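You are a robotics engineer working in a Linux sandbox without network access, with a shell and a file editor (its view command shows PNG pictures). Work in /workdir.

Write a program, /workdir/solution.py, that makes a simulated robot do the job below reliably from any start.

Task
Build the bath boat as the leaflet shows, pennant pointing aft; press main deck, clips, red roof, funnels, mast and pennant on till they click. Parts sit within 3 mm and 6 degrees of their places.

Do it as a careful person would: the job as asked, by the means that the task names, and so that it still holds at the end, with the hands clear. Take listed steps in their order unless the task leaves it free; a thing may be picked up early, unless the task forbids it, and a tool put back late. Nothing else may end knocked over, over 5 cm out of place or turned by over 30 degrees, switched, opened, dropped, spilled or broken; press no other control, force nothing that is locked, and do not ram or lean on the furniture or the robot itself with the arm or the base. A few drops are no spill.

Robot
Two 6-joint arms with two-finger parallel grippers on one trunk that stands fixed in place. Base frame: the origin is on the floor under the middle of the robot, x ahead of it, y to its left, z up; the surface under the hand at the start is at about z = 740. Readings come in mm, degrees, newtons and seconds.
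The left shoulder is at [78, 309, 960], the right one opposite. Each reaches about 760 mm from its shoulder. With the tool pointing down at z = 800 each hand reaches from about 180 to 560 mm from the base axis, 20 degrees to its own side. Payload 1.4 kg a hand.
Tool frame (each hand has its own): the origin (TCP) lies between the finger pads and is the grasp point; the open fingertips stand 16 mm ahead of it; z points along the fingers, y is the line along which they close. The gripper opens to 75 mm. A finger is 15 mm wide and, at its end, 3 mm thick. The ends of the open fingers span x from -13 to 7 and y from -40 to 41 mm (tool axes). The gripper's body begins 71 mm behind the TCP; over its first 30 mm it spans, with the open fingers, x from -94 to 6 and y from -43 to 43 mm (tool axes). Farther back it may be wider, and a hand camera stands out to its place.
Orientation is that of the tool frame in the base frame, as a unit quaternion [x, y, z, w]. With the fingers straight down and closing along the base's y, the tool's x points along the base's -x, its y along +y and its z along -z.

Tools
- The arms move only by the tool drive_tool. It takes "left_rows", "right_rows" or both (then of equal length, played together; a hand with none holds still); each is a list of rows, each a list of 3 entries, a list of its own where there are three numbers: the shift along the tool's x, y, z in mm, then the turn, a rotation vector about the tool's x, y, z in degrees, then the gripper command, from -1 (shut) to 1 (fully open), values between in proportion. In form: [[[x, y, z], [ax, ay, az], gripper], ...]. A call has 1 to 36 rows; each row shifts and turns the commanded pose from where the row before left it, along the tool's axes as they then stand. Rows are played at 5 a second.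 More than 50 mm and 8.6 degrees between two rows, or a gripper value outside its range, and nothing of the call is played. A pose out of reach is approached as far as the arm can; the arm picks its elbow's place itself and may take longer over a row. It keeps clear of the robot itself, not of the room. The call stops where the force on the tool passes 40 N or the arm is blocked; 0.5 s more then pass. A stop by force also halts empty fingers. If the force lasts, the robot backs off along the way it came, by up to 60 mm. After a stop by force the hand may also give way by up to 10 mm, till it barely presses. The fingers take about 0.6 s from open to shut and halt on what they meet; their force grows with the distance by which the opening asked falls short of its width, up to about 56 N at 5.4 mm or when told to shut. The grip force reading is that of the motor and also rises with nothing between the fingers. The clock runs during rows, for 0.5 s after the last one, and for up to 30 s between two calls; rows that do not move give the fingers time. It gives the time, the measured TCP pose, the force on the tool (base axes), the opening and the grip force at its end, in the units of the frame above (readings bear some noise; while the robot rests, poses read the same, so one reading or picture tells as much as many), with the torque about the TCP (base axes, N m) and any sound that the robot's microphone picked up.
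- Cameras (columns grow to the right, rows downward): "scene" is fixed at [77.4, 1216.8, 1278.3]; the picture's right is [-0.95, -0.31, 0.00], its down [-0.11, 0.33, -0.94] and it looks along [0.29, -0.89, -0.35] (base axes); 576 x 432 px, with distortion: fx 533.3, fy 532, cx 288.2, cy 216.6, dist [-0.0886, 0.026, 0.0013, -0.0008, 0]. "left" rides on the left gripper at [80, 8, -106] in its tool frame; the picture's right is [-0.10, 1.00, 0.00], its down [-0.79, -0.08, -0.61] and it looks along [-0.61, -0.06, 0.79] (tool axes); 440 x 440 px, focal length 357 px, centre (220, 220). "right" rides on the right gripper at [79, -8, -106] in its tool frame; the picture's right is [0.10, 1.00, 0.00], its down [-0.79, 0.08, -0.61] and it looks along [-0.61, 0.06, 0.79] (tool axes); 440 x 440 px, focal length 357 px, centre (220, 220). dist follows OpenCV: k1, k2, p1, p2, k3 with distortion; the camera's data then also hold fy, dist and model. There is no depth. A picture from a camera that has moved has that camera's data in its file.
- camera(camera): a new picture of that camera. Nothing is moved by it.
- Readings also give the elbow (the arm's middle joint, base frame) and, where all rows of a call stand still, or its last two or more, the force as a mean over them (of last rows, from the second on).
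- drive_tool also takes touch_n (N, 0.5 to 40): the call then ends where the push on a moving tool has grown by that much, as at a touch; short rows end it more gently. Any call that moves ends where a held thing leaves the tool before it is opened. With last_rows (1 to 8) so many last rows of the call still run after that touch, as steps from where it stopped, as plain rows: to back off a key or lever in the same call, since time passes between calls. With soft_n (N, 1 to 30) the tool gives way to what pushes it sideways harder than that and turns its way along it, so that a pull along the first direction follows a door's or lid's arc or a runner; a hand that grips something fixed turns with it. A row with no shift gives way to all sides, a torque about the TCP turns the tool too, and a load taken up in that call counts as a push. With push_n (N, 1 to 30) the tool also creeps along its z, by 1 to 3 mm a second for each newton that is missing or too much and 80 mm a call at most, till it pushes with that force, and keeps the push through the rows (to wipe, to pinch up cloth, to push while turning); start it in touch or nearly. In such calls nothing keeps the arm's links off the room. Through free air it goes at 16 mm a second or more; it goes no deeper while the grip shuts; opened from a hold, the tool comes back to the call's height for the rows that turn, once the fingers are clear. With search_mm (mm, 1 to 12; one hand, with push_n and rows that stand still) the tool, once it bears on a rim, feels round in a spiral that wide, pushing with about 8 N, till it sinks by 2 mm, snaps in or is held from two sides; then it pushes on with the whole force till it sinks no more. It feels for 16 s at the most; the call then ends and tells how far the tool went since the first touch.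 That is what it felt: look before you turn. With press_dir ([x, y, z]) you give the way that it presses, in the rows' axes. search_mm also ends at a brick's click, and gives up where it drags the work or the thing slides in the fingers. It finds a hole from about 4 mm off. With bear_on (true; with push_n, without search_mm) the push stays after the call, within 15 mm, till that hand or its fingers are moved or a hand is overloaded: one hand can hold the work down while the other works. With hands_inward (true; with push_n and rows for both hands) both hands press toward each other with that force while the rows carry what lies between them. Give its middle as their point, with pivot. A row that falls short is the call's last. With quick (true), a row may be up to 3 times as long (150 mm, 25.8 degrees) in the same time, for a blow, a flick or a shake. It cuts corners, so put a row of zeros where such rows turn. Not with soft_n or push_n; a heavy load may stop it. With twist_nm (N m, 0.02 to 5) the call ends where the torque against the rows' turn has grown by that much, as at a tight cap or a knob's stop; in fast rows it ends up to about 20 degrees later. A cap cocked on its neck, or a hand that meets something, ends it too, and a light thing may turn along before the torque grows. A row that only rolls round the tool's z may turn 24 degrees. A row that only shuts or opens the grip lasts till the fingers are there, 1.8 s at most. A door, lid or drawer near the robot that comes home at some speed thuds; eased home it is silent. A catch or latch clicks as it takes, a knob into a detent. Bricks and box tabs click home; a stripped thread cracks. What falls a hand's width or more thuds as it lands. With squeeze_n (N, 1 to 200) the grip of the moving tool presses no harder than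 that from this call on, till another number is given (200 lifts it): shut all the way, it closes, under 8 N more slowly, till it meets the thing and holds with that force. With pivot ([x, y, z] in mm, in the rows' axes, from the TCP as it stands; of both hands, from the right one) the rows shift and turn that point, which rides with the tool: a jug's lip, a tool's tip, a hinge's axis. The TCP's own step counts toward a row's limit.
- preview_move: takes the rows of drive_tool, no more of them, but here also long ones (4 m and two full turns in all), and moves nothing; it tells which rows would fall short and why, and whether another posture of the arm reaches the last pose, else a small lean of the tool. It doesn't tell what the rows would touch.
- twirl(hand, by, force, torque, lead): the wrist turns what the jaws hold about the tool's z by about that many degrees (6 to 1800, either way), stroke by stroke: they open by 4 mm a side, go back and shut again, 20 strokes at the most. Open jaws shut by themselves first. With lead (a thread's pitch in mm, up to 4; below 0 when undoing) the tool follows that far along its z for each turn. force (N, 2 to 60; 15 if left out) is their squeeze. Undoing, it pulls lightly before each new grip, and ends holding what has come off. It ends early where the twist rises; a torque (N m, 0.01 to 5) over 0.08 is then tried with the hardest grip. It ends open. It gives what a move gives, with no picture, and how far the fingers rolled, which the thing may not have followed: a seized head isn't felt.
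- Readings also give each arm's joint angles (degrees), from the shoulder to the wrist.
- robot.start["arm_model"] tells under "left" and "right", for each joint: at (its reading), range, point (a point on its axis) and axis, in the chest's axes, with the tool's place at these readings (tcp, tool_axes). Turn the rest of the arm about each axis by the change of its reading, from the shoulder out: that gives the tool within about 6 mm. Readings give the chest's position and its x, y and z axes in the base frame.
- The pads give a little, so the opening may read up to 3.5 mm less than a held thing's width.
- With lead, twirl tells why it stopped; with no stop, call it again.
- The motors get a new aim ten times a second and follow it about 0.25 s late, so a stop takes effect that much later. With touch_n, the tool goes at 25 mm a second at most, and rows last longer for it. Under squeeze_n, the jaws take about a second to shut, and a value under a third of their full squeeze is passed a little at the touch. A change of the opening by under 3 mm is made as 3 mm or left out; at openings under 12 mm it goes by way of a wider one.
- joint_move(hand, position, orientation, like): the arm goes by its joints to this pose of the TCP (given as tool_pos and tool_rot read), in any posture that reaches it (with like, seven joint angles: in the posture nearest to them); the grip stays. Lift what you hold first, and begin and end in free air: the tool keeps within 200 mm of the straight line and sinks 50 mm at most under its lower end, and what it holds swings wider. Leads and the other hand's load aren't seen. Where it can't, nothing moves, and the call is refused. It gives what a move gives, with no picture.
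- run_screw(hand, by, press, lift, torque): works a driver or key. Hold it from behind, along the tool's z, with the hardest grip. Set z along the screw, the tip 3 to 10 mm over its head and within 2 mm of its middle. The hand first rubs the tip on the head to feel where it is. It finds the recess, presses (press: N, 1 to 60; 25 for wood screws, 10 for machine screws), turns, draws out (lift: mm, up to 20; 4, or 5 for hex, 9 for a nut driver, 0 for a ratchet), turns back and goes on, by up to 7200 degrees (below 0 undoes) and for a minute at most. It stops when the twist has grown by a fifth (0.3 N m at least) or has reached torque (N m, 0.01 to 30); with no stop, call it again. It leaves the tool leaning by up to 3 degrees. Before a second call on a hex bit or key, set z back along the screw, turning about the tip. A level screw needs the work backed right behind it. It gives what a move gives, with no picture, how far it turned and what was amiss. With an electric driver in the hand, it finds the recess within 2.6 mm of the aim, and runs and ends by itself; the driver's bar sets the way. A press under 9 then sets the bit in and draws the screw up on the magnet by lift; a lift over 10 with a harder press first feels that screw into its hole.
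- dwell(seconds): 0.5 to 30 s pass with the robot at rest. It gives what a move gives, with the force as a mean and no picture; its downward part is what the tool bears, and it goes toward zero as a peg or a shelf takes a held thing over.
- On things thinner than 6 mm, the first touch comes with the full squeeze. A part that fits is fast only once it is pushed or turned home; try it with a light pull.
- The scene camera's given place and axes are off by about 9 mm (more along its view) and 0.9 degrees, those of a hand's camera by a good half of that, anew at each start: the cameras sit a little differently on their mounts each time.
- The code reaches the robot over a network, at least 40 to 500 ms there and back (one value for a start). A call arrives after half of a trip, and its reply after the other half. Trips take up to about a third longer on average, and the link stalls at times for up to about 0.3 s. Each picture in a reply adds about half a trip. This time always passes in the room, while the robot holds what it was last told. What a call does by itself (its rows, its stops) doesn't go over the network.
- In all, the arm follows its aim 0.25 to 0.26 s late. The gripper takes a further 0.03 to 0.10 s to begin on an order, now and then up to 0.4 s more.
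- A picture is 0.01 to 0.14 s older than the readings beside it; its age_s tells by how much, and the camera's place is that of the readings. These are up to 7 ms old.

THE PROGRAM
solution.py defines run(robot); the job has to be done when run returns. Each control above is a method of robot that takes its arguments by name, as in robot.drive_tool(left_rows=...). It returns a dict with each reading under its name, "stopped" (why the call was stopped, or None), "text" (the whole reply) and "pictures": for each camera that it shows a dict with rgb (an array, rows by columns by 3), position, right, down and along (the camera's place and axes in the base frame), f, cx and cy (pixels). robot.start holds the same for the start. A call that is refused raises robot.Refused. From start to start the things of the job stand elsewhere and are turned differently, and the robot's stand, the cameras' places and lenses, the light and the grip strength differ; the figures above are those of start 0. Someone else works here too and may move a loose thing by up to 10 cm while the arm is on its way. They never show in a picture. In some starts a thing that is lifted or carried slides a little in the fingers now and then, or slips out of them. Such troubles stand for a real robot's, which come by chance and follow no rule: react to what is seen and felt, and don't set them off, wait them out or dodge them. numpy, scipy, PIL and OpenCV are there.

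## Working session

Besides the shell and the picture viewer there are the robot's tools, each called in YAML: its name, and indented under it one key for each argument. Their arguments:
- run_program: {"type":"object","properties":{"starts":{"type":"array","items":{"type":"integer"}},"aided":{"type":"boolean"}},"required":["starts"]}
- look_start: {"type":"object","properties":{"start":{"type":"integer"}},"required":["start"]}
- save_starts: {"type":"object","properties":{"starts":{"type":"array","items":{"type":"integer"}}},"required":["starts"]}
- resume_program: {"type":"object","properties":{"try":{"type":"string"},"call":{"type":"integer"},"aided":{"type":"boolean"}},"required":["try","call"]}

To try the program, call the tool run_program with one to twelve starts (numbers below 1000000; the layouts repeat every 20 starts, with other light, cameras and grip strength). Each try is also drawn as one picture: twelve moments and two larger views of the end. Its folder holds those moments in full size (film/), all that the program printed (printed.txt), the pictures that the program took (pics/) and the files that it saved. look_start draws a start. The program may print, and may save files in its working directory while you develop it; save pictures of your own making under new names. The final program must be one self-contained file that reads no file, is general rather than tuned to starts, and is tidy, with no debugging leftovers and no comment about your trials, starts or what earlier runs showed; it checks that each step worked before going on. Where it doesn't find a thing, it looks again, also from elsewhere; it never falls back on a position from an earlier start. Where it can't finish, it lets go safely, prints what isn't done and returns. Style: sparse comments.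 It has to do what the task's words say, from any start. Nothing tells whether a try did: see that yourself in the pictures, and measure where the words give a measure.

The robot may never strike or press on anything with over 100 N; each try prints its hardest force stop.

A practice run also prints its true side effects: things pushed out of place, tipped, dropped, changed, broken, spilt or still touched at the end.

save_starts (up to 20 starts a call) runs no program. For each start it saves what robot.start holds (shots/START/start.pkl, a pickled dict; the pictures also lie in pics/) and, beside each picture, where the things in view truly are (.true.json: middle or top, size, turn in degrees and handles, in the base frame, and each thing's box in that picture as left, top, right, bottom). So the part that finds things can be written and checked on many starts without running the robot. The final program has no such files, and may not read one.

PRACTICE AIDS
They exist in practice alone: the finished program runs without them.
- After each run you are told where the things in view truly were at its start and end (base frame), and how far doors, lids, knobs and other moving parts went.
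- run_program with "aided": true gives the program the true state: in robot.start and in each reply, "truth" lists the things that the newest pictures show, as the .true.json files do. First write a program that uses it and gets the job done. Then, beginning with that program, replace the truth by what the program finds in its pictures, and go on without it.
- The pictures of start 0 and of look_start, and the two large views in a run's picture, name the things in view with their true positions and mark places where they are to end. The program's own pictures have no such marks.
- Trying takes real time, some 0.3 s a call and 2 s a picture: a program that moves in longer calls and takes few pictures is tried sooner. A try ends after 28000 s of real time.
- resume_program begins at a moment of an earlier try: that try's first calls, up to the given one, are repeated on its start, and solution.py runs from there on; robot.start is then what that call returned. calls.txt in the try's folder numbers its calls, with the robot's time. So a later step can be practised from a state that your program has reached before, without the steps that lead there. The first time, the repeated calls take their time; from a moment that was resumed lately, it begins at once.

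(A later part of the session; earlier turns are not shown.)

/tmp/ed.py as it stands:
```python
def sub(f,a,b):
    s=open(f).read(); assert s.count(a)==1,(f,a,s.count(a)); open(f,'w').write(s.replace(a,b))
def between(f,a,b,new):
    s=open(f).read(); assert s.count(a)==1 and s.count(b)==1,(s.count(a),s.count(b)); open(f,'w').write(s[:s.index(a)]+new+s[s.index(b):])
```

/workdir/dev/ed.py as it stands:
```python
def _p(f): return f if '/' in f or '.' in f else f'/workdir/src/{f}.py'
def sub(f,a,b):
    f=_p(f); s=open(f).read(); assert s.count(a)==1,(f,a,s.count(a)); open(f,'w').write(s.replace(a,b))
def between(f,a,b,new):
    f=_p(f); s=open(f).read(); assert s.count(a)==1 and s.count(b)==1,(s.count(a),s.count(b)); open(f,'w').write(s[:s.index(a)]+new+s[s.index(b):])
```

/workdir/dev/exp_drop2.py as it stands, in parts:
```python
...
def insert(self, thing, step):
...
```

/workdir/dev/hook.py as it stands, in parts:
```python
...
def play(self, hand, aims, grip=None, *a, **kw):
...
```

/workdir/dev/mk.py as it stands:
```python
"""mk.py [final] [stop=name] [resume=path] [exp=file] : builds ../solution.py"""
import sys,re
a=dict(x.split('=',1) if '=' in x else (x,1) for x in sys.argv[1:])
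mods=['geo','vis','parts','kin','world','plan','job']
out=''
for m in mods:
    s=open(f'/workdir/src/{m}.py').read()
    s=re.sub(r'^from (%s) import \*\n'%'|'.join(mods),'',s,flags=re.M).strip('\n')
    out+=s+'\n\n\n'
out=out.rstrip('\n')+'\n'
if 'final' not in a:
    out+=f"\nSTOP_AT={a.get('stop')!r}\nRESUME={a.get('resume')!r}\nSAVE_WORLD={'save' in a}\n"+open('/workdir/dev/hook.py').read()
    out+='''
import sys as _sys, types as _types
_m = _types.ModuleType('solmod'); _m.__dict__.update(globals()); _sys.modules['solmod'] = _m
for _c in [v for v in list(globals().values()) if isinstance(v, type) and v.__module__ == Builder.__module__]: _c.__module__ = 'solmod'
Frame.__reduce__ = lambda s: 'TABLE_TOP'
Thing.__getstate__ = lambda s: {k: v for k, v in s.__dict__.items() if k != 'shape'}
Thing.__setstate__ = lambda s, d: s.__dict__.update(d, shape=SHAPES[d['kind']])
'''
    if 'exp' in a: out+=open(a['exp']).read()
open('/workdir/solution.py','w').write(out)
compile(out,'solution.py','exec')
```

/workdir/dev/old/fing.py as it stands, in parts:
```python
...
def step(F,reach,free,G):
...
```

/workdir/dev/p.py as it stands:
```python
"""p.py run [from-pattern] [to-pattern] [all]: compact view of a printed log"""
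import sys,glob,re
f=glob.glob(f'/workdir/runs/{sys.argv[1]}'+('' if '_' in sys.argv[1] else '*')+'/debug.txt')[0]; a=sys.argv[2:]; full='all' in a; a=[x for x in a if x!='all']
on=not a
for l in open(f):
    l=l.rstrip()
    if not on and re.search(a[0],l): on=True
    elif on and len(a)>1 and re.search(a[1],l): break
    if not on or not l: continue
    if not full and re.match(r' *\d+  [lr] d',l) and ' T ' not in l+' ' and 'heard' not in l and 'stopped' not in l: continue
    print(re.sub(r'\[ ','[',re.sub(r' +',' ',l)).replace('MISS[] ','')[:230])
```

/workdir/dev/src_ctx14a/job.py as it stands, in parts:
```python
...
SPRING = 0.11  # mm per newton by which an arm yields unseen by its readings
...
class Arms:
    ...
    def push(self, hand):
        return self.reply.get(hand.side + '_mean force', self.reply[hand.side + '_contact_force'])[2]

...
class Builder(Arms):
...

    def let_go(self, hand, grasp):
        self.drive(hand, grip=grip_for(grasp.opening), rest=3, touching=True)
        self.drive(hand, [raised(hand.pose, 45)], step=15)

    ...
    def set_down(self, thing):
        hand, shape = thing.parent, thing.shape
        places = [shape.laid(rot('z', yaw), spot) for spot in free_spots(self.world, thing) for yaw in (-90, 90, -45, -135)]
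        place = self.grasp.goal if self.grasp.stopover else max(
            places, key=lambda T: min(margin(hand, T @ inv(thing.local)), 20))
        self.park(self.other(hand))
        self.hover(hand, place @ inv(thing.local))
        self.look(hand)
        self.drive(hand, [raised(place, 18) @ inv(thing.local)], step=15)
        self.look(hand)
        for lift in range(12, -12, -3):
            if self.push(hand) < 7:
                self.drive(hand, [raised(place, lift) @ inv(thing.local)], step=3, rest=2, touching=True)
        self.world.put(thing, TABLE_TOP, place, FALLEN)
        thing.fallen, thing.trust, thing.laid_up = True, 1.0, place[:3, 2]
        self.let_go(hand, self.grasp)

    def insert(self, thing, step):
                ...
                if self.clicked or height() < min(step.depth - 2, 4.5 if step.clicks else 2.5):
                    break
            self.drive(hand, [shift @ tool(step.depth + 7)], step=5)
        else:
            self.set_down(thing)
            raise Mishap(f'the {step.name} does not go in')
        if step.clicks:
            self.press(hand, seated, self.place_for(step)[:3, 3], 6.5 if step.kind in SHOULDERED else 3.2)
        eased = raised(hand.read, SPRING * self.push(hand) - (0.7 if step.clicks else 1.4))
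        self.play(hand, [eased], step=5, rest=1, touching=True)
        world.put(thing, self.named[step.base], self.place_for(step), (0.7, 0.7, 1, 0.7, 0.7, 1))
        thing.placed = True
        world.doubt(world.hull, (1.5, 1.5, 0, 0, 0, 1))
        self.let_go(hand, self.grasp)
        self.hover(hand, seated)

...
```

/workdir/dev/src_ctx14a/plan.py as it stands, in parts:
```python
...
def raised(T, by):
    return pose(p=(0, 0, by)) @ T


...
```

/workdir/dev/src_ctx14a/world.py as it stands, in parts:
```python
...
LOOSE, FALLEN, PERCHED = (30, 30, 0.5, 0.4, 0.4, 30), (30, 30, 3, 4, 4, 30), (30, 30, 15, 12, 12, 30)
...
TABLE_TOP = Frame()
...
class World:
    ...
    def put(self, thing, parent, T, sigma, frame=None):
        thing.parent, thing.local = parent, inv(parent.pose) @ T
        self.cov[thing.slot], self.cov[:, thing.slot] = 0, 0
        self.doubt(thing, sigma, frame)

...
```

View /workdir/runs/064_start25/film.png

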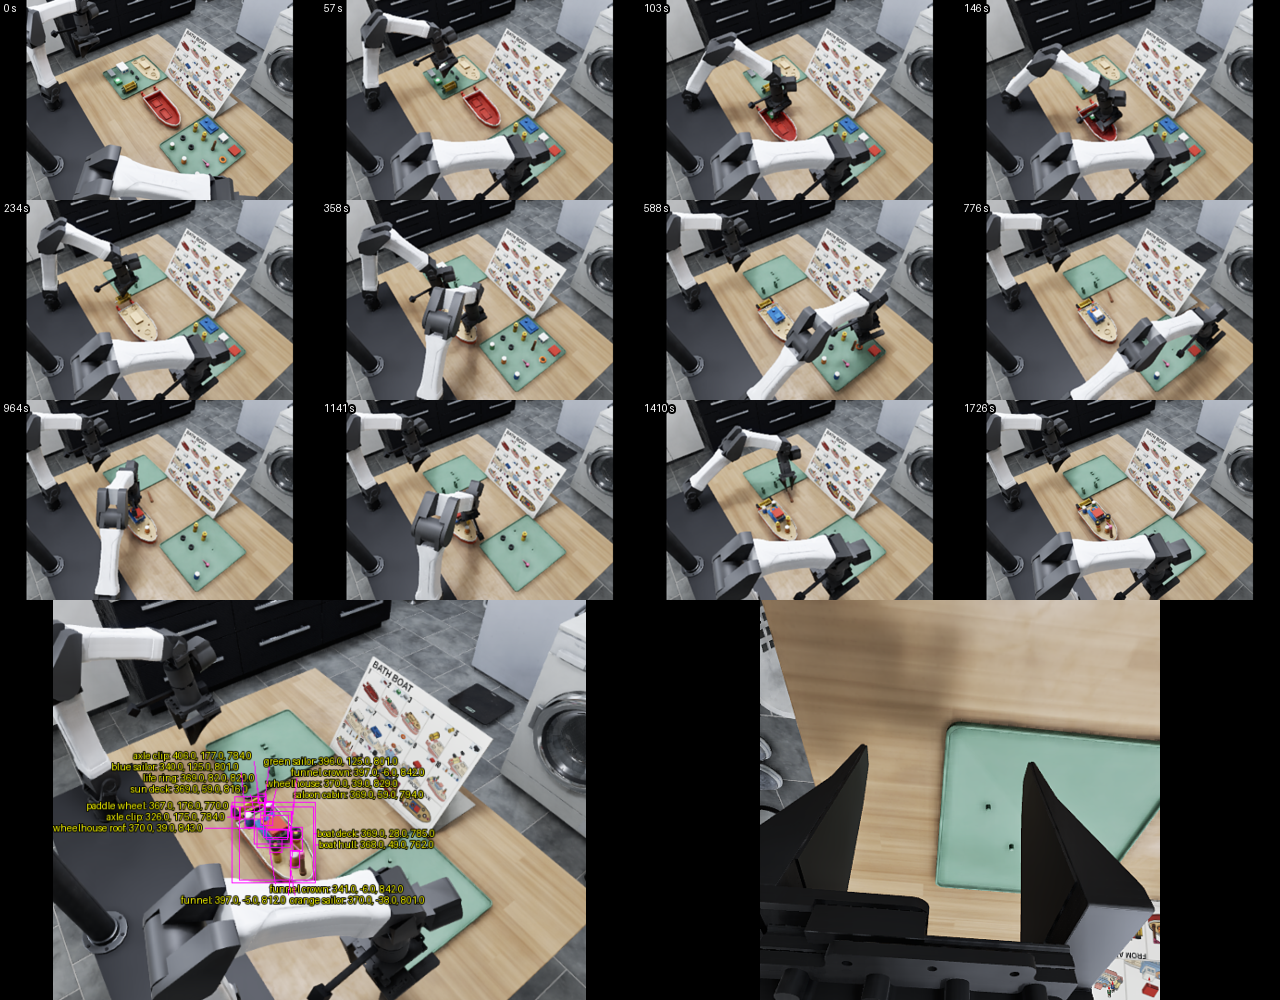

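```bash
cd /workdir; python3 dev/p.py 064_start25 "===== mast" "===== pennant" | cut -c1-230 | head -70; for s in 20 21 23 26 28 38 39; do python3 dev/p.py 064_start$s "===== mast" "===== pennant" | grep -E "grasp|PLACED|Trouble" | cut -c1-200; done
```

```text
===== mast call 641 t 1361.5
 643 LOOK#176 r hull:94 deck:41 sun:53 wheel:86 green:64 mast:65 clip:72 1.0s
 646 LOOK#177 l mast:85 0.3s
 648 LOOK#178 l hull:62 deck:73 mast:84 wheel:62 funne:80 clip:50 sun:49 1.5s
 VERDICT mast 17 3 views 0.43 [506.3 167.4 748. ] down [1. 0. 0.] z [0.3 1. -0. ] 14s
 grasp mast 17 left yaw -106 pitch 41 -> -50 spin 0 at [0.8 -0. 39.4] cost 9.3 thing [495.1 127.8 748.8] 74.1 down [1. 0. 0.] goal [300. 390. 740.] [0. -0. -1.] 1.8s
 651 LOOK#179 l hull:58 deck:42 mast:78 cabin:51 sun:65 green:55 wheel:73 roof:72 clip:56 blue:78 life:68 2.3s
 654 LOOK#180 l hull:61 sun:80 cabin:71 mast:79 green:44 clip:73 blue:78 1.8s
 658 LOOK#181 l mast:81 hull:69 deck:45 cabin:52 sun:68 green:57 wheel:79 roof:56 blue:82 clip:73 life:61 2.1s
 660 LOOK#182 l mast:85 0.3s
 662 LOOK#183 l mast:83 0.3s
 663 l d[0.6 0. -6.9] e[0.2 0.2 -0.4] F[0 -1 1] o10.2 T
 664 l d[0.1 -0.3 -3.3] e[0.3 -0. -0.7] F[0 0 1] o10.2 T
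 665 l d[0.2 0.6 -2.6] e[0.5 0.6 -0.3] F[-1 -1 1] o10.2 T
 666 l d[0.2 -0.8 -2.7] e[0.7 -0.2 0. ] F[-1 -1 2] o10.2 T
 667 l d[0.3 -1. -0.2] e[0.9 -1.3 2.8] F[-1 -1 5] o10.2 T
 668 l d[0.7 -1. -0.5] e[1.5 -2.4 5.3] F[-1 -1 6] o10.2 T
 669 l d[0.6 -0.9 -0.4] e[2. -3.4 7.9] F[-1 0 7] o10.2 T
 670 l d[0.4 -0.7 -0.6] e[2.3 -4.2 10.3] F[-1 0 8] o10.2 T
 671 l d[-1. 3. -8.8] e F[-1 0 3] o25.3 T
 675 LOOK#184 l mast:91 MOVED['mast 17[2.7 -8.1 2.1]'] 0.3s
 677 LOOK#185 l hull:78 wheel:78 mast:84 clip:66 MOVED['mast 17[4. -8.3 3.9]'] 0.6s
 679 LOOK#186 l mast:88 MOVED['mast 17[2. -8. 4.9]'] 0.3s
 VERDICT mast 17 3 views 1.03 [304.6 381.4 783.9] down [-0. 0. -1.] z [0. 0. 1.] 12s
 grasp mast 17 left yaw -60 pitch 10 -> 10 spin 0 at [0. 0. 15.5] cost 2.9 thing [304.5 381.4 742.7] -90.0 down [-0. 0. -1.] 0.6s
 681 LOOK#187 l hull:77 deck:59 wheel:80 cabin:67 sun:53 mast:78 blue:71 green:66 clip:55 clip:67 1.0s
 683 LOOK#188 l hull:80 wheel:74 mast:79 clip:59 0.6s
 686 LOOK#189 l mast:84 0.3s
 689 LOOK#190 l mast:69 0.4s
 691 LOOK#191 l mast:72 hull:96 deck:69 funne:66 orang:73 crown:94 crown:91 0.6s
 693 LOOK#192 l mast:69 hull:91 deck:65 funne:71 orang:74 funne:79 crown:93 penna:88 rel [-1.4 -0.1 30.6 0. 0.2 0.1] 0.7s
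 695 LOOK#193 l mast:70 hull:91 deck:54 funne:67 funne:83 orang:72 crown:92 penna:87 rel [-0.6 0.1 15.1 -0.1 -0.1 0.1] 0.7s
 697 l d[0.3 -0.6 -9.1] e[0.3 -0.2 -0.3] F[0 0 1] o10.7 T rel [0.7 0.2 4.1 -0. -0.1 0.1]
 698 l d[0.3 0.3 -3.5] e[0.6 -0.2 3.6] F[3 -4 8] o10.7 T rel [0.4 0.6 0.6 0. -0.3 0.1]
 699 LOOK#194 l mast:69 hull:88 deck:43 funne:73 funne:83 orang:73 crown:92 penna:79 rel [-0.2 0.6 1.4 -0. -0.2 0.2] 0.8s
 700 l d[-0.7 0.2 -1.5] e[3.9 -5.5 7.5] F[2 -2 12] o10.7 T rel [-0.5 -0.1 -0.1 -0. -0.1 0.1]
 701 l d[-0.8 -0.2 -0.7] e[3.8 -7.4 9.7] F[0 0 15] o10.7 T rel [-0.5 -0.9 -0.8 -0.2 0.3 0.1]
 702 l d[0.4 0.9 -1.4] e[4.2 -7.9 11.2] F[1 -2 18] o10.9 T rel [-1.3 -0.4 -2.2 -0.1 0. 0.3] {'heard': 'snap'}
 703 l d[0.7 -1.3 2.5] e[0.7 -1.2 1.4] F[-3 3 3] o10.7 T rel [0.1 0.3 0.3 -0. -0.1 0.4]
 704 l d[-1.2 0.7 -1.7] e F[1 -1 1] o25.8 T
 708 LOOK#195 l hull:95 deck:64 funne:69 orang:75 mast:82 crown:93 crown:94 penna:89 0.6s
 PLACED mast [-0.1 0.3 -0.1 0.4 -0.2 0. ] click True hull [359.6 48.2 741.2] -88.6
 grasp mast 17 right yaw 0 pitch 15 -> 14 spin 0 at [0. 0. 15.5] cost 3.8 thing [580.1 -270. 744.4] -90.1 down [-0. 0. -1.] 1.0s
 PLACED mast [-0.3 0.2 -0. 0.5 0.1 -0. ] click True hull [365.4 49.7 740.9] -88.6
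 grasp mast 17 right yaw 0 pitch 15 -> 14 spin 0 at [0. 0. 15.5] cost 3.4 thing [572.7 -273.7 744.8] -90.0 down [-0. -0. -1.] 1.1s
 PLACED mast [-0.2 0.1 -0.1 0.5 0.1 -0. ] click True hull [363.7 43.5 740.9] -88.2
 grasp mast 17 right yaw 0 pitch 15 -> 14 spin 0 at [0. 0. 15.5] cost 3.4 thing [567.3 -270.7 744.4] -90.1 down [0. 0. -1.] 1.2s
 PLACED mast [-0.3 0.1 0. 0.4 0.1 -0. ] click True hull [358.6 47.1 742. ] -88.5
 grasp mast 17 right yaw 0 pitch 15 -> 14 spin 0 at [0. 0. 15.5] cost 4.0 thing [585.2 -273.8 744.4] -90.0 down [-0. 0. -1.] 1.0s
 PLACED mast [-0.1 0.2 -0. 0.5 0.1 -0. ] click True hull [362.1 48.8 741.9] -88.9
 grasp mast 17 right yaw 0 pitch 15 -> 14 spin 0 at [0. 0. 15.5] cost 3.3 thing [563.8 -274.9 744.4] -89.9 down [-0. 0. -1.] 1.1s
 PLACED mast [-0.2 0.1 -0.1 0.5 0.2 -0. ] click True hull [360.9 43.9 742.5] -90.3
 grasp mast 17 right yaw 0 pitch 15 -> 14 spin 0 at [0. 0. 15.5] cost 3.5 thing [572.7 -273.8 744.6] -89.9 down [-0. 0. -1.] 0.9s
 PLACED mast [-0.2 0.2 -0. 0.6 0.2 -0. ] click True hull [359.6 47. 743.2] -88.3
 grasp mast 17 right yaw 0 pitch 15 -> 14 spin 0 at [0. 0. 15.5] cost 3.8 thing [580.6 -273.7 744.4] -89.9 down [-0. -0. -1.] 1.0s
 PLACED mast [-0.1 0.2 -0. 0.3 0.1 -0. ] click True hull [356.4 51.1 742.5] -89.9
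```

```bash
cd /workdir; export OMP_NUM_THREADS=1 OPENBLAS_NUM_THREADS=1; cat dev/tp.py | head -40; python3 dev/tp.py 064 2>&1 | tail -12
```

```text
"""tp.py RUNS : pennant and mast against their places, refitted freely in the last looks"""
import sys; sys.path.insert(0,'/workdir/src'); sys.path.insert(0,'/workdir/dev')
import glob,os
from dbg import *
np.set_printoptions(precision=1,suppress=True,linewidth=200,sign=' ')
ims=[]
for pat in sys.argv[1:]:
  for d in sorted(glob.glob('/workdir/runs/%s*/log.pkl'%pat)):
    run=os.path.basename(os.path.dirname(d)); L=[l for l in load_log(run) if 'C' in l][-14:]; out=[]; best=None
    for l in L:
        th=l['things']; k=next((k for k in th if k.startswith('pennant')),None); H=th['hull 0'][1]
        place=H@at(20.8,0,34.8)@at(98,0,4.3)@at(0,0,69.8)
        if k is None or k in l['held'] or norm((th[k][1]-place)[:3,3])>8: continue
        W=World(); h=W.hands[l['side']]; h.read=h.pose=l['C']@inv(l['mount']); h.mount=l['mount']; h.opening=l['opening']; h.warmth=np.full(30000,l['warmth'])
        v=View(W,h,cv2.imdecode(l['rgb'],1)); C=inv(l['C']); scene={'gripper':v.gripper,**{q:(SHAPES[kd],C@T) for q,(kd,T) in th.items()}}
        t=Thing('pennant',k,0)
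        if v.share(t,C@place,scene)<0.8: continue
        f=v.fit([t],C@place,spread(place,(1.5,1.5,1.5,1,1,12)),scene); e=untwist(inv(place)@l['C']@f.T); sd=np.sqrt(np.linalg.inv(f.H+np.diag(np.array([1.5,1.5,1.5,1,1,12])**-2.))[5,5]) if f.H is not None else 99
        if f.score>.55: out.append((e[5],sd,e[2]))
        if best is None or f.points>best[0]: best=(f.points,v,project(apply(f.T,[-8,0,0])))
    o=np.array(out); print(run,'n',len(o),'yaw %.1f +-%.1f dz %.1f'%(np.average(o[:,0],weights=o[:,1]**-2),np.sum(o[:,1]**-2)**-.5,np.median(o[:,2])) if len(o) else '', o[:,0] if len(o) else '')
064_start20 n 4 yaw 0.5 +-0.2 dz -0.7 [ 0.2  0.8  0.9  0.8]
064_start21 n 2 yaw 0.4 +-0.4 dz -0.8 [ 0.4  0.3]
064_start23 n 4 yaw 0.3 +-0.2 dz -0.6 [-0.3  0.9  1.1  0.9]
064_start25 n 3 yaw 1.1 +-0.4 dz -0.3 [ 1.   1.3  1.1]
064_start26 n 4 yaw -0.6 +-0.2 dz -0.7 [-1.   0.2  0.2  0.1]
064_start28 n 4 yaw 0.3 +-0.2 dz -0.5 [-0.1  0.8  0.4  0.8]
064_start38 n 2 yaw 1.0 +-0.4 dz -0.5 [ 0.7  1.4]
064_start39 n 4 yaw -0.0 +-0.2 dz -0.2 [-0.3  0.6  0.7  0.2]
```

```bash
cd /workdir; export OMP_NUM_THREADS=1 OPENBLAS_NUM_THREADS=1; python3 - <<'E'
import sys; sys.path.insert(0,'/workdir/dev')
from ed import *
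sub('job','''    def let_go(self, hand, grasp):
''','''    def ease(self, hand, but):
        """Take the strain out of an arm that presses down, all but some millimetres of it."""
        self.play(hand, [raised(hand.read, SPRING * self.push(hand) - but)], step=5, rest=1, touching=True)

    def let_go(self, hand, grasp):
''')
sub('job','''        eased = raised(hand.read, SPRING * self.push(hand) - (0.7 if step.clicks else 1.4))
        self.play(hand, [eased], step=5, rest=1, touching=True)
''','''        self.ease(hand, 0.7 if step.clicks else 1.4)
''')
sub('job','''        self.world.put(thing, TABLE_TOP, place, FALLEN)
''','''        self.ease(hand, 1.0)
        self.world.put(thing, TABLE_TOP, place, FALLEN)
''')
E
cat dev/exp_drop2.py; grep -n "def play\|def look\|def picture" dev/hook.py
```

```text
SEED = 1
_rng = []
_insert = Builder.insert
DONE = set()
def insert(self, thing, step):
    if not _rng: _rng.append(np.random.default_rng(int(abs(self.robot.start['left_tool_pos'][0]) * 10) + SEED))
    rng = _rng[0]
    if step.name not in DONE:
        DONE.add(step.name)
        if rng.random() < (0.45 if step.kind in ('motor', 'ballast', 'deck', 'cabin', 'sun deck', 'wheelhouse', 'roof', 'wheel') else 0.25):
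            hand = thing.parent
            self.make_room(hand, step)
            T = raised(self.place_for(step), step.depth + 35) @ inv(thing.local)
            path = route(self.world, hand, above(hand, T, ceiling(self.world, [T]), thing), thing)
            k = int(rng.integers(1, min(len(path), 8) if rng.random() < 0.8 else len(path)))
            self.drive(hand, path[:k], step=35)
            self.drive(hand, path[k:k + 2], OPEN, step=35, rest=2)
            say('   dropped at', thing.pose[:3, 3], k, len(path))
            self.lose(thing, 'slipped (test)')
    return _insert(self, thing, step)
Builder.insert = insert
def assemble(self):
    out = []
    for step in STEPS:
        if step.name in self.named or step.base not in self.named: continue
        n, c = len(NOTES), CALLS[0]
        ok = self.persist(self.fit_part, step)
        tr = [x for x in NOTES[n:] if 'Trouble' in x]
        if tr: out.append('%d %s%s:%s%d' % (c, step.name, '*' * any('slipped' in x for x in tr), 'ok' if ok else 'FAIL', len(tr)))
        if not ok and step.kind in ('motor', 'ballast', 'deck', 'wheel'): break
        if not ok: self.persist(self.clear_hands)
    stops = [x for x in NOTES if ' stop ' in x]
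    NOTES.clear(); _print(' | '.join(out), '| stops', len(stops))
Builder.assemble = assemble
37:def play(self, hand, aims, grip=None, *a, **kw):
50:def picture(self, hand):
54:def look(self, hand, suspects=()):
```

```bash
cd /workdir; cat src/world.py
```

```text
from kin import *

# Doubts of an arm's readings: joint offsets, shift of its base, sag, place of the fingers, play of the joints.
ARM_DOUBT = np.r_[0.6, 1.0, 1.0, 2.5, 1.5, 2.0, 8.0, 3.0, 3.0, 0.7, 0.7, 1.2, 1.5, [1.0] * 3, [0.4] * 3, [0.13] * 6]
LOOSE, FALLEN, PERCHED = (30, 30, 0.5, 0.4, 0.4, 30), (30, 30, 3, 4, 4, 30), (30, 30, 15, 12, 12, 30)
SLIP, JOLT, ASKEW = (3, 0.3, 3, 1.5, 8, 1.5), (4, 4, 1, 1, 1, 2), (4, 4, 3, 5, 5, 6)
GOOD_FIT, FIRST_FIT, SURE_FIT = 0.38, 0.5, 0.72


def spread(T, sigma, frame=None):
    """Covariance, in the frame T, of moves along the base's axes or along those of another frame."""
    B = adjoint(inv(T) @ (pose(p=T[:3, 3]) if frame is None else frame))
    return B * np.square(sigma) @ B.T


class Frame:
    pose = np.eye(4)

    def lever(self, size):
        return np.zeros((6, size))


TABLE_TOP = Frame()


class Thing:
    def __init__(self, kind, key, first):
        self.kind, self.key, self.slot = kind, key, slice(first, first + 6)
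        self.shape = SHAPES[kind]
        self.parent, self.local = None, at(500, 0, TRAY)
        self.sighted = self.placed = self.handled = self.fallen = False
        self.trust = 0.0
        self.laid_up = np.zeros(3)  # where its top pointed when it was laid down
        self.least_share = 0.3 if self.shape.radius > 100 else 0.6

    @property
    def pose(self):
        return (self.parent or TABLE_TOP).pose @ self.local

    @property
    def centre(self):
        return apply(self.pose, self.shape.centre)

    def lever(self, size):
        """How the pose, in its own frame, follows the estimated quantities."""
        M = adjoint(inv(self.local)) @ self.parent.lever(size)
        M[:, self.slot] += np.eye(6)
        return M

    def adjust(self, step):
        self.local = self.local @ twist(step[self.slot])

    def rests_on(self, other):
        return self is other or isinstance(self.parent, Thing) and self.parent.rests_on(other)

    def meets(self, shape, T):
        between = inv(self.pose) @ T
        return any((np.abs(apply(place, a.skin[::5]) - b.centre) < np.ptp(b.V, axis=0) / 2).all(1).mean() > 0.04
                   for a, b, place in ((shape, self.shape, between), (self.shape, shape, inv(between))))


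class Hand:
    """Where a hand truly is: its reading, put right by the estimated errors of its arm."""

    def __init__(self, side, first):
        self.side, self.slot = side, slice(first, first + len(ARM_DOUBT))
        self.errors = np.zeros(len(ARM_DOUBT))
        self.read = self.pose = self.mount = self.given_mount = np.eye(4)
        self.opening = 75.0
        self.warmth = np.zeros(1)

    def loads(self, T):
        axes, points, _ = posture(self.side, T)
        return axes, points, (np.cross(apply(T, [-40, 0, -110]) - points, -UP) * axes).sum(1)[1:5] / 300

    def truly(self, T):
        axes, points, load = self.loads(T)
        e = self.errors
        T = bent(T, axes, points, e[:6] + e[19:] + np.r_[0, load * e[9:13], 0])
        return pose(p=e[6:9]) @ T @ twist(e[13:19])

    def reading_for(self, T):
        read = T
        for _ in range(4):
            read = read @ twist(untwist(inv(self.truly(read)) @ T))
        return read

    def lever(self, size):
        axes, points, load = self.loads(self.read)
        R = self.read[:3, :3]
        J = np.c_[np.radians(np.cross(axes, self.read[:3, 3] - points)) @ R, axes @ R].T
        M = np.zeros((6, size))
        M[:, self.slot] = np.hstack([J, np.r_[R.T, np.zeros((3, 3))], J[:, 1:5] * load, np.eye(6), J])
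        return M

    def adjust(self, step):
        self.errors = self.errors + step[self.slot]
        self.pose = self.truly(self.read)


class World:
    """Kalman filter over the errors of both arms and the poses of all parts."""

    def __init__(self):
        n = len(ARM_DOUBT)
        self.hands = {'left': Hand('left', 0), 'right': Hand('right', n)}
        kinds = ['hull'] + [step.kind for step in STEPS]
        self.things = [Thing(kind, f'{kind} {i}', 2 * n + 6 * i) for i, kind in enumerate(kinds)]
        self.hull, self.stands = self.things[0], np.zeros((0, 3))
        self.size = 2 * n + 6 * len(kinds)
        self.cov = np.diag(np.r_[ARM_DOUBT, ARM_DOUBT, np.zeros(6 * len(kinds))] ** 2)

    def known(self):
        return [thing for thing in self.things if thing.parent]

    def boat(self):
        return [thing for thing in self.known() if thing.rests_on(self.hull)]

    def obstacles(self, without):
        things = [t for t in self.known() if t not in without and not isinstance(t.parent, Hand)]
        return np.vstack([self.stands] + [apply(t.pose, t.shape.skin) for t in things])

    def bears(self, thing, T):
        """Whether at that pose there would be something for a thing to rest on."""
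        points = apply(T, thing.shape.skin[::3])
        low, gap = points[:, 2].min(), cKDTree(self.obstacles([thing])).query(points, distance_upper_bound=10)[0].min()
        return low > TABLE - 8 and (low < TRAY + 10 or gap < 10)

    def note(self, hand, read):
        """Take a new reading; the farther the arm went, the less is known of its play."""
        moved = norm(untwist(inv(hand.read) @ read) * [1, 1, 1, 4, 4, 4])
        if moved > 0.4:
            keep, play = np.exp(-moved / 12), np.arange(hand.slot.stop - 6, hand.slot.stop)
            hand.errors[-6:] *= keep
            self.cov[play] *= keep
            self.cov[:, play] *= keep
            drift = (0.015 * ARM_DOUBT[:-6]) ** 2 * min(moved, 300) / 100
            self.cov[hand.slot, hand.slot] += np.diag(np.r_[drift, (1 - keep ** 2) * ARM_DOUBT[-6:] ** 2])
        hand.read, hand.pose = read, hand.truly(read)

    def doubt(self, thing, sigma, frame=None):
        self.cov[thing.slot, thing.slot] += spread(thing.pose, sigma, frame)

    def put(self, thing, parent, T, sigma, frame=None):
        thing.parent, thing.local = parent, inv(parent.pose) @ T
        self.cov[thing.slot], self.cov[:, thing.slot] = 0, 0
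        self.doubt(thing, sigma, frame)

    def align(self, thing, goal):
        """Of the frames in which a part looks the same, take the one that is turned least from a goal."""
        twins = [at(yaw=yaw) @ pose(rot('y', roll)) for yaw in range(0, 360, SYMMETRY.get(thing.kind, 90))
                 for roll in range(0, 360, 60 if thing.kind == 'wheel' else 360)]
        turn = max(twins, key=lambda turn: np.trace(inv(goal) @ thing.pose @ turn))
        B, thing.local = adjoint(inv(turn)), thing.local @ turn
        self.cov[thing.slot] = B @ self.cov[thing.slot]
        self.cov[:, thing.slot] = self.cov[:, thing.slot] @ B.T

    def relative(self, thing, other):
        """Pose of a thing as seen from a hand or another thing, its lever and its covariance."""
        T = inv(other.pose) @ thing.pose
        M = thing.lever(self.size) - adjoint(inv(T)) @ other.lever(self.size)
        return T, M, M @ self.cov @ M.T + 1e-6 * np.eye(6)

    def fuse(self, thing, hand, seen, H):
        for _ in range(2):
            T, M, S = self.relative(thing, hand)
            step = self.cov @ M.T @ np.linalg.solve(S, untwist(inv(T) @ seen))
            for item in self.known() + list(self.hands.values()):
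                item.adjust(step)
        gain = M @ self.cov
        self.cov = self.cov - gain.T @ np.linalg.solve(np.eye(6) + H @ S, H) @ gain
        self.cov = (self.cov + self.cov.T) / 2


Landing = namedtuple('Landing', 'evidence odds pose fit')


class Fit:
    def __init__(self, T, H=None, score=0.0, points=0, strain=0.0, extent=1.0):
        self.T, self.H, self.score, self.points, self.strain = T, H, score, points, strain
        self.good = score > GOOD_FIT and strain < 40
        self.merit = score * np.exp(-0.005 * strain) * np.sqrt(extent)


class View:
    """One picture of a hand's camera, and the fitting of parts to it."""

    def __init__(self, world, hand, rgb):
        if len(hand.warmth) < 20000:
            hand.warmth = np.r_[hand.warmth, warmth_of(rgb)]
        self.world, self.hand, self.picture = world, hand, Picture(rgb, np.median(hand.warmth))
        self.gripper = gripper_shape(hand.opening), inv(hand.mount)
        self.seen, self.missed = {}, set()

    def __contains__(self, thing):
        return thing in self.seen

    def from_base(self):
        return inv(self.hand.pose @ self.hand.mount)

    def scene(self, without=()):
        C = self.from_base()
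        return {'gripper': self.gripper, **{t.key: (t.shape, C @ t.pose) for t in self.world.known() if t not in without}}

    def grazes(self, fit):
        return self.from_base()[:3, 2] @ unit(fit.T[:3, 3]) > -0.26

    def edges(self, group, T, scene):
        """The visible edge points of things that move as one, in the frame of the first, which is at T."""
        places = [inv(group[0].pose) @ thing.pose for thing in group] if group[1:] else [np.eye(4)]
        scene = {**scene, **{thing.key: (thing.shape, T @ place) for thing, place in zip(group, places)}}
        step = np.clip(group[0].shape.radius * FOCAL / max(T[2, 3], 50) / 25, 2.0, 5.0)
        tables = [visible_edges(thing.key, scene, self.from_base()[:3, 2], step) for thing in group]
        for s, place in zip(tables, places):
            s['P'] = apply(place, s['P'])
        return {key: np.concatenate([s[key] for s in tables]) for key in tables[0]}

    def starts(self, s, T, S):
        """Poses to fit from: the best places on a grid over the directions in which the prior is widest."""
        s = pick(s, slice(None, None, len(s['P']) // 130 + 1))
        uv = project(apply(T, s['P']))
        axes = np.linalg.cholesky(S).T
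        moves = np.array([project(apply(T @ twist(0.01 * v), s['P'])) - uv for v in axes]) / 0.01
        across = (moves * s['n']).sum(2)
        ways = np.linalg.svd(across)[0].T
        spreads = np.percentile(np.abs(ways @ across), 92, axis=1)
        grids = [np.arange(-n, n + 1) * step / max(spread, 0.1)
                 for spread, step, most in zip(spreads, (2.5, 2.5, 5), (16, 16, 2))
                 for n in [int(min(2.5 * spread / step, most))]]
        steps = np.stack(np.meshgrid(*grids), -1).reshape(-1, 3)
        steps = steps[norm(steps) < 3]
        score = self.picture.agreement(s, uv[:, None] + np.einsum('gk,knd->ngd', steps @ ways[:3], moves, optimize=True))
        score *= np.exp(-0.025 * norm(steps) ** 2)
        found, least = [], 0.8 * score.max()
        while len(found) < 3 and score.max() > least:
            best = steps[score.argmax()]
            found.append(T @ twist(best @ ways[:3] @ axes))
            score[norm((steps - best) * spreads[:3]) < 6] = 0
        return found, max(min(spreads[0], 2.5), spreads[3])

    def refine(self, group, T, prior, S, scene, reaches, expected):
        stiffness, s, laid = np.linalg.inv(S), None, T
        for reach in reaches:
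            if s is None or np.abs(project(apply(T, s['P'])) - project(apply(laid, s['P']))).max() > 3:
                s, laid = self.edges(group, T, scene), T
                if len(s['P']) < 12:
                    return Fit(T)
            offset, strength = self.picture.match(s, project(apply(T, s['P'])), reach)
            H, g = edge_terms(s, T, offset, edge_weight(offset, strength, reach), group[0].kind not in SYMMETRY)
            T = T @ twist(np.linalg.solve(H + stiffness, g + stiffness @ untwist(inv(T) @ prior)))
        weight = np.where(s['inner'] == s['outer'], 0.5, 1.0)
        score = np.average(strength * np.exp(-0.5 * (offset / 1.1) ** 2), weights=weight)
        error = untwist(inv(prior) @ T)
        return Fit(T, H, score, len(offset), error @ stiffness @ error, min(len(offset) / expected, 1))

    def fit(self, group, prior, S, scene, near=False):
        """The pose near a prior one (camera frame, covariance S) at which the edges match best."""
        s = self.edges(group, prior, scene)
        if len(s['P']) < 12:
            return Fit(prior)
        starts, slack = ([], 2) if near else self.starts(s, prior, S)
        reaches = [r for r in (9, 6, 4) if r < 2.5 * slack] + [3, 2, 2]
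        fits = [self.refine(group, T, prior, S, scene, reaches, len(s['P'])) for T in starts or [prior]]
        best = max(fits, key=lambda fit: fit.merit)
        if 0.3 < best.score < SURE_FIT:
            fits.append(self.refine(group, best.T, prior, S, scene, (12, 9, 9, 6, 4, 3, 2, 2), len(s['P'])))
        return max(fits, key=lambda fit: fit.merit)

    def follow(self, thing, jolts=(), riders=(), near=False):
        """Fit a thing where it is expected; with jolts (covariances), also try whether it has been shifted."""
        T, _, S = self.world.relative(thing, self.hand)
        group, prior, scene = [thing, *riders], inv(self.hand.mount) @ T, self.scene()
        fit, shifted = self.fit(group, prior, S, scene, near), 0
        for jolt, doubtful in zip(jolts if fit.points else (), (0.8, 0.5)):
            other = self.fit(group, prior, S + jolt, scene) if fit.merit < doubtful else fit
            if other.good and other.merit > 1.1 * fit.merit and other.points > 25:
                fit, shifted = other, jolt
        if fit.good or thing.parent is self.hand and fit.score > 0.25 and fit.strain < 12:
            loose = thing.parent is TABLE_TOP and thing is not self.world.hull
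            blur = 0.4 if riders else 12 * max(SURE_FIT - fit.score, 0) * loose
            H = np.linalg.solve(np.eye(6) + fit.H * np.repeat([blur, blur / 2], 3) ** 2, fit.H)
            self.world.cov[thing.slot, thing.slot] += shifted
            self.world.fuse(thing, self.hand, self.hand.mount @ fit.T, H)
            self.seen[thing] = fit
            self.missed.discard(thing)
        elif thing not in self.seen and fit.points > 25:
            if riders and fit.points > 150 or self.share(thing, prior, scene) > thing.least_share:
                self.missed.add(thing)
        return fit

    def share(self, thing, T, scene):
        """The part of a thing that lies in the picture and is not hidden."""
        X = apply(T, thing.shape.skin[::len(thing.shape.skin) // 60])
        uv = project(X)
        depth = cast(uv, {key: item for key, item in scene.items() if key != thing.key})[0]
        return (in_frame(uv) & (depth > X[:, 2] - 2)).mean()

    def likeness(self, thing, T, scene):
        """How well the picture inside a thing's outline suits it: the right colours, and no edges but its own."""
        uv = np.argwhere(silhouette(thing.shape, T, shrink=2))[:, ::-1] * 2 + 0.5
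        _, _, colour, owner = cast(uv, {**scene, thing.key: (thing.shape, T)})
        use = owner == thing.key
        x, y = uv[use].astype(int).T
        known = cKDTree(project(apply(T, self.edges([thing], T, scene)['sharp']))).query(uv[use])[0] < 3.5
        shading = 0.06 if thing.kind in SYMMETRY else 0.09
        stray = np.clip(np.sqrt(self.picture.tensor[y, x, ::2].sum(1)) / shading - 1, 0, 1) * ~known
        return np.sqrt(self.picture.maybe[colour[use], y, x].mean()) * np.exp(-2.5 * stray.mean())

    def showing(self, things):
< truncated lines 310-386 >
...en(guesses) < 3 and all(norm((T - other)[:3, 3]) > 20 for other in guesses):
                guesses.append(T)
        fits = [(T, self.fit(group, C @ T, spread(T, (6, 6, 1.5, 0.7, 0.7, 4)), scene)) for T in guesses]
        return max(fits, key=lambda option: option[1].score, default=(None, Fit(None)))

    def adopt(self, thing, guess, fit, doubt, riders=()):
        """Take a thing to rest where a fit puts it, at the height and tilt of the guess, if the picture bears it out."""
        world, T = self.world, inv(self.from_base()) @ fit.T
        before = thing.parent, thing.local, world.cov.copy()
        centre = apply(guess, thing.shape.centre)
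        spot = self.on_plane(project(apply(fit.T, thing.shape.centre)), centre[2])
        world.put(thing, TABLE_TOP, at(*spot, yaw_of(T @ inv(guess))) @ at(*-centre) @ guess, doubt)
        if thing.kind == 'wheel':
            world.doubt(thing, (0, 0, 0, 0, 10, 0), thing.pose)
        if self.follow(thing, riders=self.showing(riders), near=True).good:
            thing.trust, thing.sighted = fit.score, True
            return True
        thing.parent, thing.local, world.cov = before
        return False

    def on_plane(self, uv, z):
        C = self.hand.pose @ self.hand.mount
        ray = rays(np.asarray(uv, float)) @ C[:3, :3].T
        return C[:3, 3] + ray * (z - C[2, 3]) / np.minimum(ray[..., 2:], -0.05)

    def guesses(self, thing, rests, free):
        """Poses on the table at which the thing would fill a patch of its colour, best first."""
        shape, C = thing.shape, self.from_base()
        like = cv2.resize(self.picture.like[shape.colours[0]], None, fx=0.5, fy=0.5, interpolation=cv2.INTER_AREA) * free
        _, _, stats, middles = cv2.connectedComponentsWithStats((like > 0.5).astype(np.uint8))
        like, free = (np.pad(a, 110).astype(np.float32) for a in (like, free))
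        found = []
        for patch, (area, middle) in enumerate(zip(stats[1:, 4], middles[1:] * 2 + 0.5)):
            for rest, turns in rests if area > 12 else ():
                centre = apply(rest, shape.centre)
                spot = self.on_plane(middle, centre[2])
                across = shape.radius * FOCAL / 2 / apply(C, spot)[2]
                for yaw in turns if reachable(spot, shape) and across > 6 and 0.08 < area / across ** 2 < 8 else ():
                    T = at(*spot, yaw) @ at(*-centre) @ rest
                    mask = silhouette(shape, C @ T, shape.colours[0], 2)
                    x, y, w, h = cv2.boundingRect(mask)
                    inside = np.pad(mask[y:y + h, x:x + w], 3)
                    around = cv2.dilate(inside, np.ones((7, 7), np.uint8)) - inside
                    m = int(min(0.5 * across + 2, 100))
                    window = np.s_[y + 107 - m:y + 113 + h + m, x + 107 - m:x + 113 + w + m]
                    hit, shown, spill = (cv2.matchTemplate(a[window], b.astype(np.float32), cv2.TM_CCORR)
                                         for a, b in ((like, inside), (free, inside), (like, around)))
                    score = hit / (np.maximum(shown, 0.5 * inside.sum()) + spill + 0.3 * np.maximum(area - hit, 1))
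                    dy, dx = np.unravel_index(score.argmax(), score.shape)
                    moved = self.on_plane(middle + 2 * np.array([dx - m, dy - m]), centre[2])
                    found.append((score.max(), patch, pose(p=moved - spot) @ T))
        best = []
        for score, patch, T in sorted(found, key=lambda f: -f[0]):
            rivals = [other for origin, other in best if origin == patch]
            if score > 0.4 and len(rivals) < 4 and all(np.abs(untwist(inv(T) @ other)).max() > 25 for other in rivals):
                best.append((patch, T))
        return [T for _, T in best[:20]]

    def outlines(self, thing, rests, free):
        """Poses at which a part's edges lie over edges seen, tried all over the picture; no patch of colour is needed."""
        shape, C, found = thing.shape, self.from_base(), []
        tile = np.stack(np.meshgrid(*[np.arange(-54, 55, 3)] * 2), -1).reshape(-1, 2)
        for (rest, turns), middle in product(rests, product(range(55, SIDE, 110), (55, 165, 275))):
            centre, pixels = apply(rest, shape.centre), tile + middle
            spot, spots = self.on_plane(middle, centre[2]), self.on_plane(pixels, centre[2])
            shows = free[pixels[:, 1] // 2, pixels[:, 0] // 2] * [reachable(other, shape) for other in spots]
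            for yaw in turns if shows.any() else ():
                T = at(*spot, yaw) @ at(*-centre) @ rest
                s = visible_edges(thing.key, {thing.key: (shape, C @ T)}, C[:3, 2])
                s = pick(s, slice(None, None, len(s['P']) // 80 + 1))
                if len(s['P']) > 20:
                    score = shows * self.picture.agreement(s, project(apply(C, apply(T, s['P'])[:, None] + spots - spot)))
                    found.append((score.max(), pose(p=spots[score.argmax()] - spot) @ T))
        return [T for _, T in sorted(found, key=lambda f: -f[0])[:8]]

    def tracings(self, thing, rests, free):
        """Poses at which a flat part's upper edges lie over edges seen; its colour may be that of the table."""
        shape, C, half = thing.shape, self.from_base(), int(0.6 * thing.shape.radius)
        eye, middle = inv(C)[:3, 3], self.on_plane((MIDDLE, 130), TRAY)
        cells = middle + 2 * np.stack(np.meshgrid(*[np.arange(-100 - half, 101 + half)] * 2, 0), -1)[:, :, 0]
        field = self.picture.grain(project(apply(C, cells)), free)
        upper = shape.crease & (np.maximum(shape.n1[:, 2], shape.n2[:, 2]) > 0.9)
        found = []
        for (rest, _), yaw in product(rests, range(0, 360, 5)):
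            centre = apply(rest, shape.centre)
            T = at(*self.on_plane((MIDDLE, 130), centre[2]), yaw) @ at(*-centre) @ rest
            sight = apply(T, shape.V) - eye
            flat = (eye + sight * (TRAY - eye[2]) / sight[:, 2:] - middle)[:, :2] / 2 + half
            score = cv2.matchTemplate(field, strokes(flat[shape.a[upper]], flat[shape.b[upper]], 2 * half + 1), cv2.TM_CCORR)
            y, x = np.unravel_index(score.argmax(), score.shape)
            shift = (cells[y + half, x + half] - middle) * (centre[2] - eye[2]) / (TRAY - eye[2])
            found.append((score.max(), pose(p=shift) @ T))
        return [T for _, T in sorted(found, key=lambda f: -f[0])[:4]]

    def sightings(self, thing, scene, free, thorough):
        """Guesses at a standing thing that the picture bears out, each with its fit and its doubt."""
        by_edges = self.tracings if thing.shape.radius > 100 else self.outlines
        for find, least in [(self.guesses, FIRST_FIT)] + [(by_edges, FIRST_FIT + 0.08)] * thorough:
            for guess in find(thing, ways_to_lie(thing)[0], free):
                fit = self.fit([thing], self.from_base() @ guess, spread(guess, (5, 5, 3, 1.5, 1.5, 7)), scene)
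                if fit.score > least and self.convinces(thing, fit, scene):
                    fit.score *= min(self.share(thing, fit.T, scene) + 0.15, 1)
                    if COLOURS[thing.shape.colours[0]] not in DRAB or self.likeness(thing, fit.T, scene) > 0.58:
                        yield guess, fit, LOOSE

    def convinces(self, thing, fit, scene):
        return (fit.score > FIRST_FIT and fit.points >= 40 and not self.grazes(fit)
                and self.share(thing, fit.T, scene) > thing.least_share)

    def weigh(self, thing, guess, S, scene):
        """The fit from a guess, and how much speaks for it."""
        fit = self.fit([thing], self.from_base() @ guess, S, scene)
        shows = fit.points >= 30 and self.share(thing, fit.T, scene) > 0.3
        return fit, fit.merit * self.likeness(thing, fit.T, scene) if shows else 0.0

    def landings(self, thing, scene):
        """How a fallen part may lie, on any side or askew on something; the likeliest way first."""
        C, shape, found = self.from_base(), thing.shape, []
        free = 1 - np.max([silhouette(*item, None if key == 'gripper' else shape.colours[0], 2)
                           for key, item in scene.items()], 0)
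        find = self.tracings if thing.kind == 'deck' else self.guesses
        for rests, perched in product(ways_to_lie(thing), (False, True)):
            for guess in find(thing, askew(shape, rests) if perched else rests, free):
                sight = pose(C[:3, :3].T if perched else None, apply(guess, shape.centre))
                S = spread(guess, (3, 3, 20, 12, 12, 12) if perched else (5, 5, 3, 4, 4, 7), sight)
                fit, evidence = self.weigh(thing, guess, S, scene)
                T = inv(C) @ fit.T
                odds = (0.85 if perched else 1) * (0.92 if tilt_of(T) > 45 else 1)
                if evidence and self.world.bears(thing, T):
                    found.append(Landing(odds * evidence, odds, T, fit))
        return sorted(found, key=lambda landing: -landing.evidence)

    def fallen_sightings(self, thing, scene):
        return [(way.pose, way.fit, PERCHED) for way in self.landings(thing, scene)
                if way.evidence > 0.26 and self.convinces(thing, way.fit, scene)][:1]

    def search(self, wanted=()):
        """Look for lost and doubtful things anywhere in the picture; where two claim one spot, the better fit wins."""
        world = self.world
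        things = [t for t in world.things if t.trust < SURE_FIT and t.parent in (None, TABLE_TOP)
                  and not (t is world.hull and (t.trust > 0.6 or world.boat()[1:]))]
        scene = self.scene(things)
        free = 1 - np.max([silhouette(*item, shrink=2) for item in scene.values()], 0)
        claims = []
        for kind, thing in {t.kind: t for t in sorted(things, key=lambda t: (t.fallen, t in wanted))}.items():
            thorough = thing in wanted and not thing.trust
            sightings = self.fallen_sightings(thing, scene) if thing.fallen else self.sightings(thing, scene, free, thorough)
            claims += [(kind, *sighting) for sighting in sightings]
        for kind, guess, fit, doubt in sorted(claims, key=lambda claim: -claim[2].score):
            T = inv(self.from_base()) @ fit.T
            clash = [thing for thing in world.known() if thing.trust and thing.meets(SHAPES[kind], T)
                     and (doubt is LOOSE or thing.kind == kind)]
            thing = min((t for t in things if t.kind == kind),
                        key=lambda t: (t not in clash, t.trust, norm((t.pose - T)[:3, 3]) if t.parent else 150))
            weaker = all(t in things and t.trust < fit.score - 0.08 for t in clash + [thing])
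            cradle = doubt is LOOSE and (norm(world.stands - apply(T, thing.shape.centre)) < 10).any()
            if weaker and not cradle and reachable(T[:3, 3], thing.shape) and self.adopt(thing, guess, fit, doubt):
                for other in set(clash) - {thing}:
                    other.parent, other.trust = None, 0.0
                    self.seen.pop(other, None)


def verdict(views, thing, spot):
    """The pose of a fallen part near a spot that suits all views best, and how well it does."""
    scenes, best = [view.scene([thing]) for view in views], (0.0, None)
    for k, view in enumerate(views):
        near = [way for way in view.landings(thing, scenes[k])
                if norm(apply(way.pose, thing.shape.centre) - spot) < 30 + thing.shape.radius][:5]
        if thing in view:
            near.append(Landing(0, 0.8, inv(view.from_base()) @ view.seen[thing].T, view.seen[thing]))
        for way in near:
            # The view before settles how far off the part is.
            sight = pose(view.from_base()[:3, :3].T, apply(way.pose, thing.shape.centre))
            fit = views[k - 1].weigh(thing, way.pose, spread(way.pose, (2, 2, 15, 4, 4, 4), sight), scenes[k - 1])[0]
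            for T in way.pose, inv(views[k - 1].from_base()) @ fit.T:
                S = spread(T, (2.5, 2.5, 2.5, 2, 2, 3))
                odds = way.odds * (1.25 if T[:3, 2] @ thing.laid_up > 0.7 else 1)
                evidence = odds * np.mean([v.weigh(thing, T, S, scene)[1] for v, scene in zip(views, scenes)])
                best = max(best, (evidence, T), key=lambda option: option[0])
    return best


def reachable(spot, shape):
    return spot[0] > 150 and abs(spot[1]) < 620 and np.hypot(spot[0] - 60, abs(spot[1]) - 300) < 630 + shape.radius / 2


def ways_to_lie(thing):
    """For each side that may be down, the foot first: poses, each with the turns about the vertical to try it at."""
    kind, shape, period = thing.kind, thing.shape, SYMMETRY.get(thing.kind, 1)
    turns = -90 + wrap(np.arange(0, period, 10), period)
    floor = (TABLE + TRAY) / 2
    T = at(z=floor - shape.V[:, 2].min() if thing.fallen else STAND_HEIGHT.get(kind, TRAY))
    ways = [[(T @ pose(rot('y', roll)), turns) for roll in ((-20, 0, 20) if kind == 'wheel' else (0,))]]
    if thing.fallen and kind in TURNING_GRIPS:
        sides = [rot('z', a)[:, 0] - k * UP for a in range(0, period, 90) for k in (0, 1)] + [UP] * (kind in SYMMETRY)
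        sides = [shape.falls_on(side) for side in sides]
        for down in np.unique(np.round(np.array(sides) * [1, kind in SYMMETRY, 1], 2), axis=0):
            R = Rotation.align_vectors([-UP], [down])[0].as_matrix()
            ways += [[(shape.laid(R, floor * UP), np.arange(0, 360, 10))]] * bool(down[2] > -0.9)
    return ways


def askew(shape, rests):
    leans = [np.eye(3)] + [rot(axis, sign * min(22, 1400 / shape.radius)) for axis, sign in product('xy', (1, -1))]
    return [(shape.laid(lean @ rests[0][0][:3, :3], height * UP), np.arange(0, 360, 15))
            for lean, height in product(leans, TRAY + np.array([5, 35, 65]))]


def find_mount(mount, shots):
    """The camera's place on the hand, from the outline of the fingers at several openings, and how well it fits."""
    def outlines(T, step):
        for picture, opening in shots:
            s = visible_edges('gripper', {'gripper': (gripper_shape(opening), T)}, np.zeros(3), step)
            yield picture, pick(s, s['outline'] & (s['sharp'][:, 2] > -40))

    given, shifts = inv(mount), np.array(list(product(range(-16, 17), range(-16, 17), range(-32, 33, 4))))
    agreement = sum(picture.agreement(s, project(apply(given, s['P'])[:, None] + shifts))
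                    for picture, s in outlines(given, 12))
    T = pose(p=shifts[agreement.argmax()]) @ given
    stiffness = adjoint(given).T @ np.diag(np.array([6, 6, 10, 0.6, 0.6, 0.6]) ** -2.0) @ adjoint(given)
    for reach in (12, 8, 6, 4, 3, 2, 2):
        H, g, scores = stiffness, stiffness @ untwist(inv(T) @ given), []
        for picture, s in outlines(T, 3):
            offset, strength = picture.match(s, project(apply(T, s['P'])), reach)
            terms = edge_terms(s, T, offset, edge_weight(offset, strength, reach))
            H, g = H + terms[0], g + terms[1]
            scores.append(np.mean(strength * np.exp(-0.5 * (offset / 1.1) ** 2)))
        T = T @ twist(np.linalg.solve(H, g))
    return inv(T), min(scores)
```

```bash
cd /workdir; export OMP_NUM_THREADS=1 OPENBLAS_NUM_THREADS=1; sed -i 's/^SEED = 1/SEED = 2/' dev/exp_drop2.py; python3 dev/mk.py exp=dev/exp_drop2.py; python3 -c "import ast;ast.parse(open('solution.py').read())"
```

```text
(no output)
```

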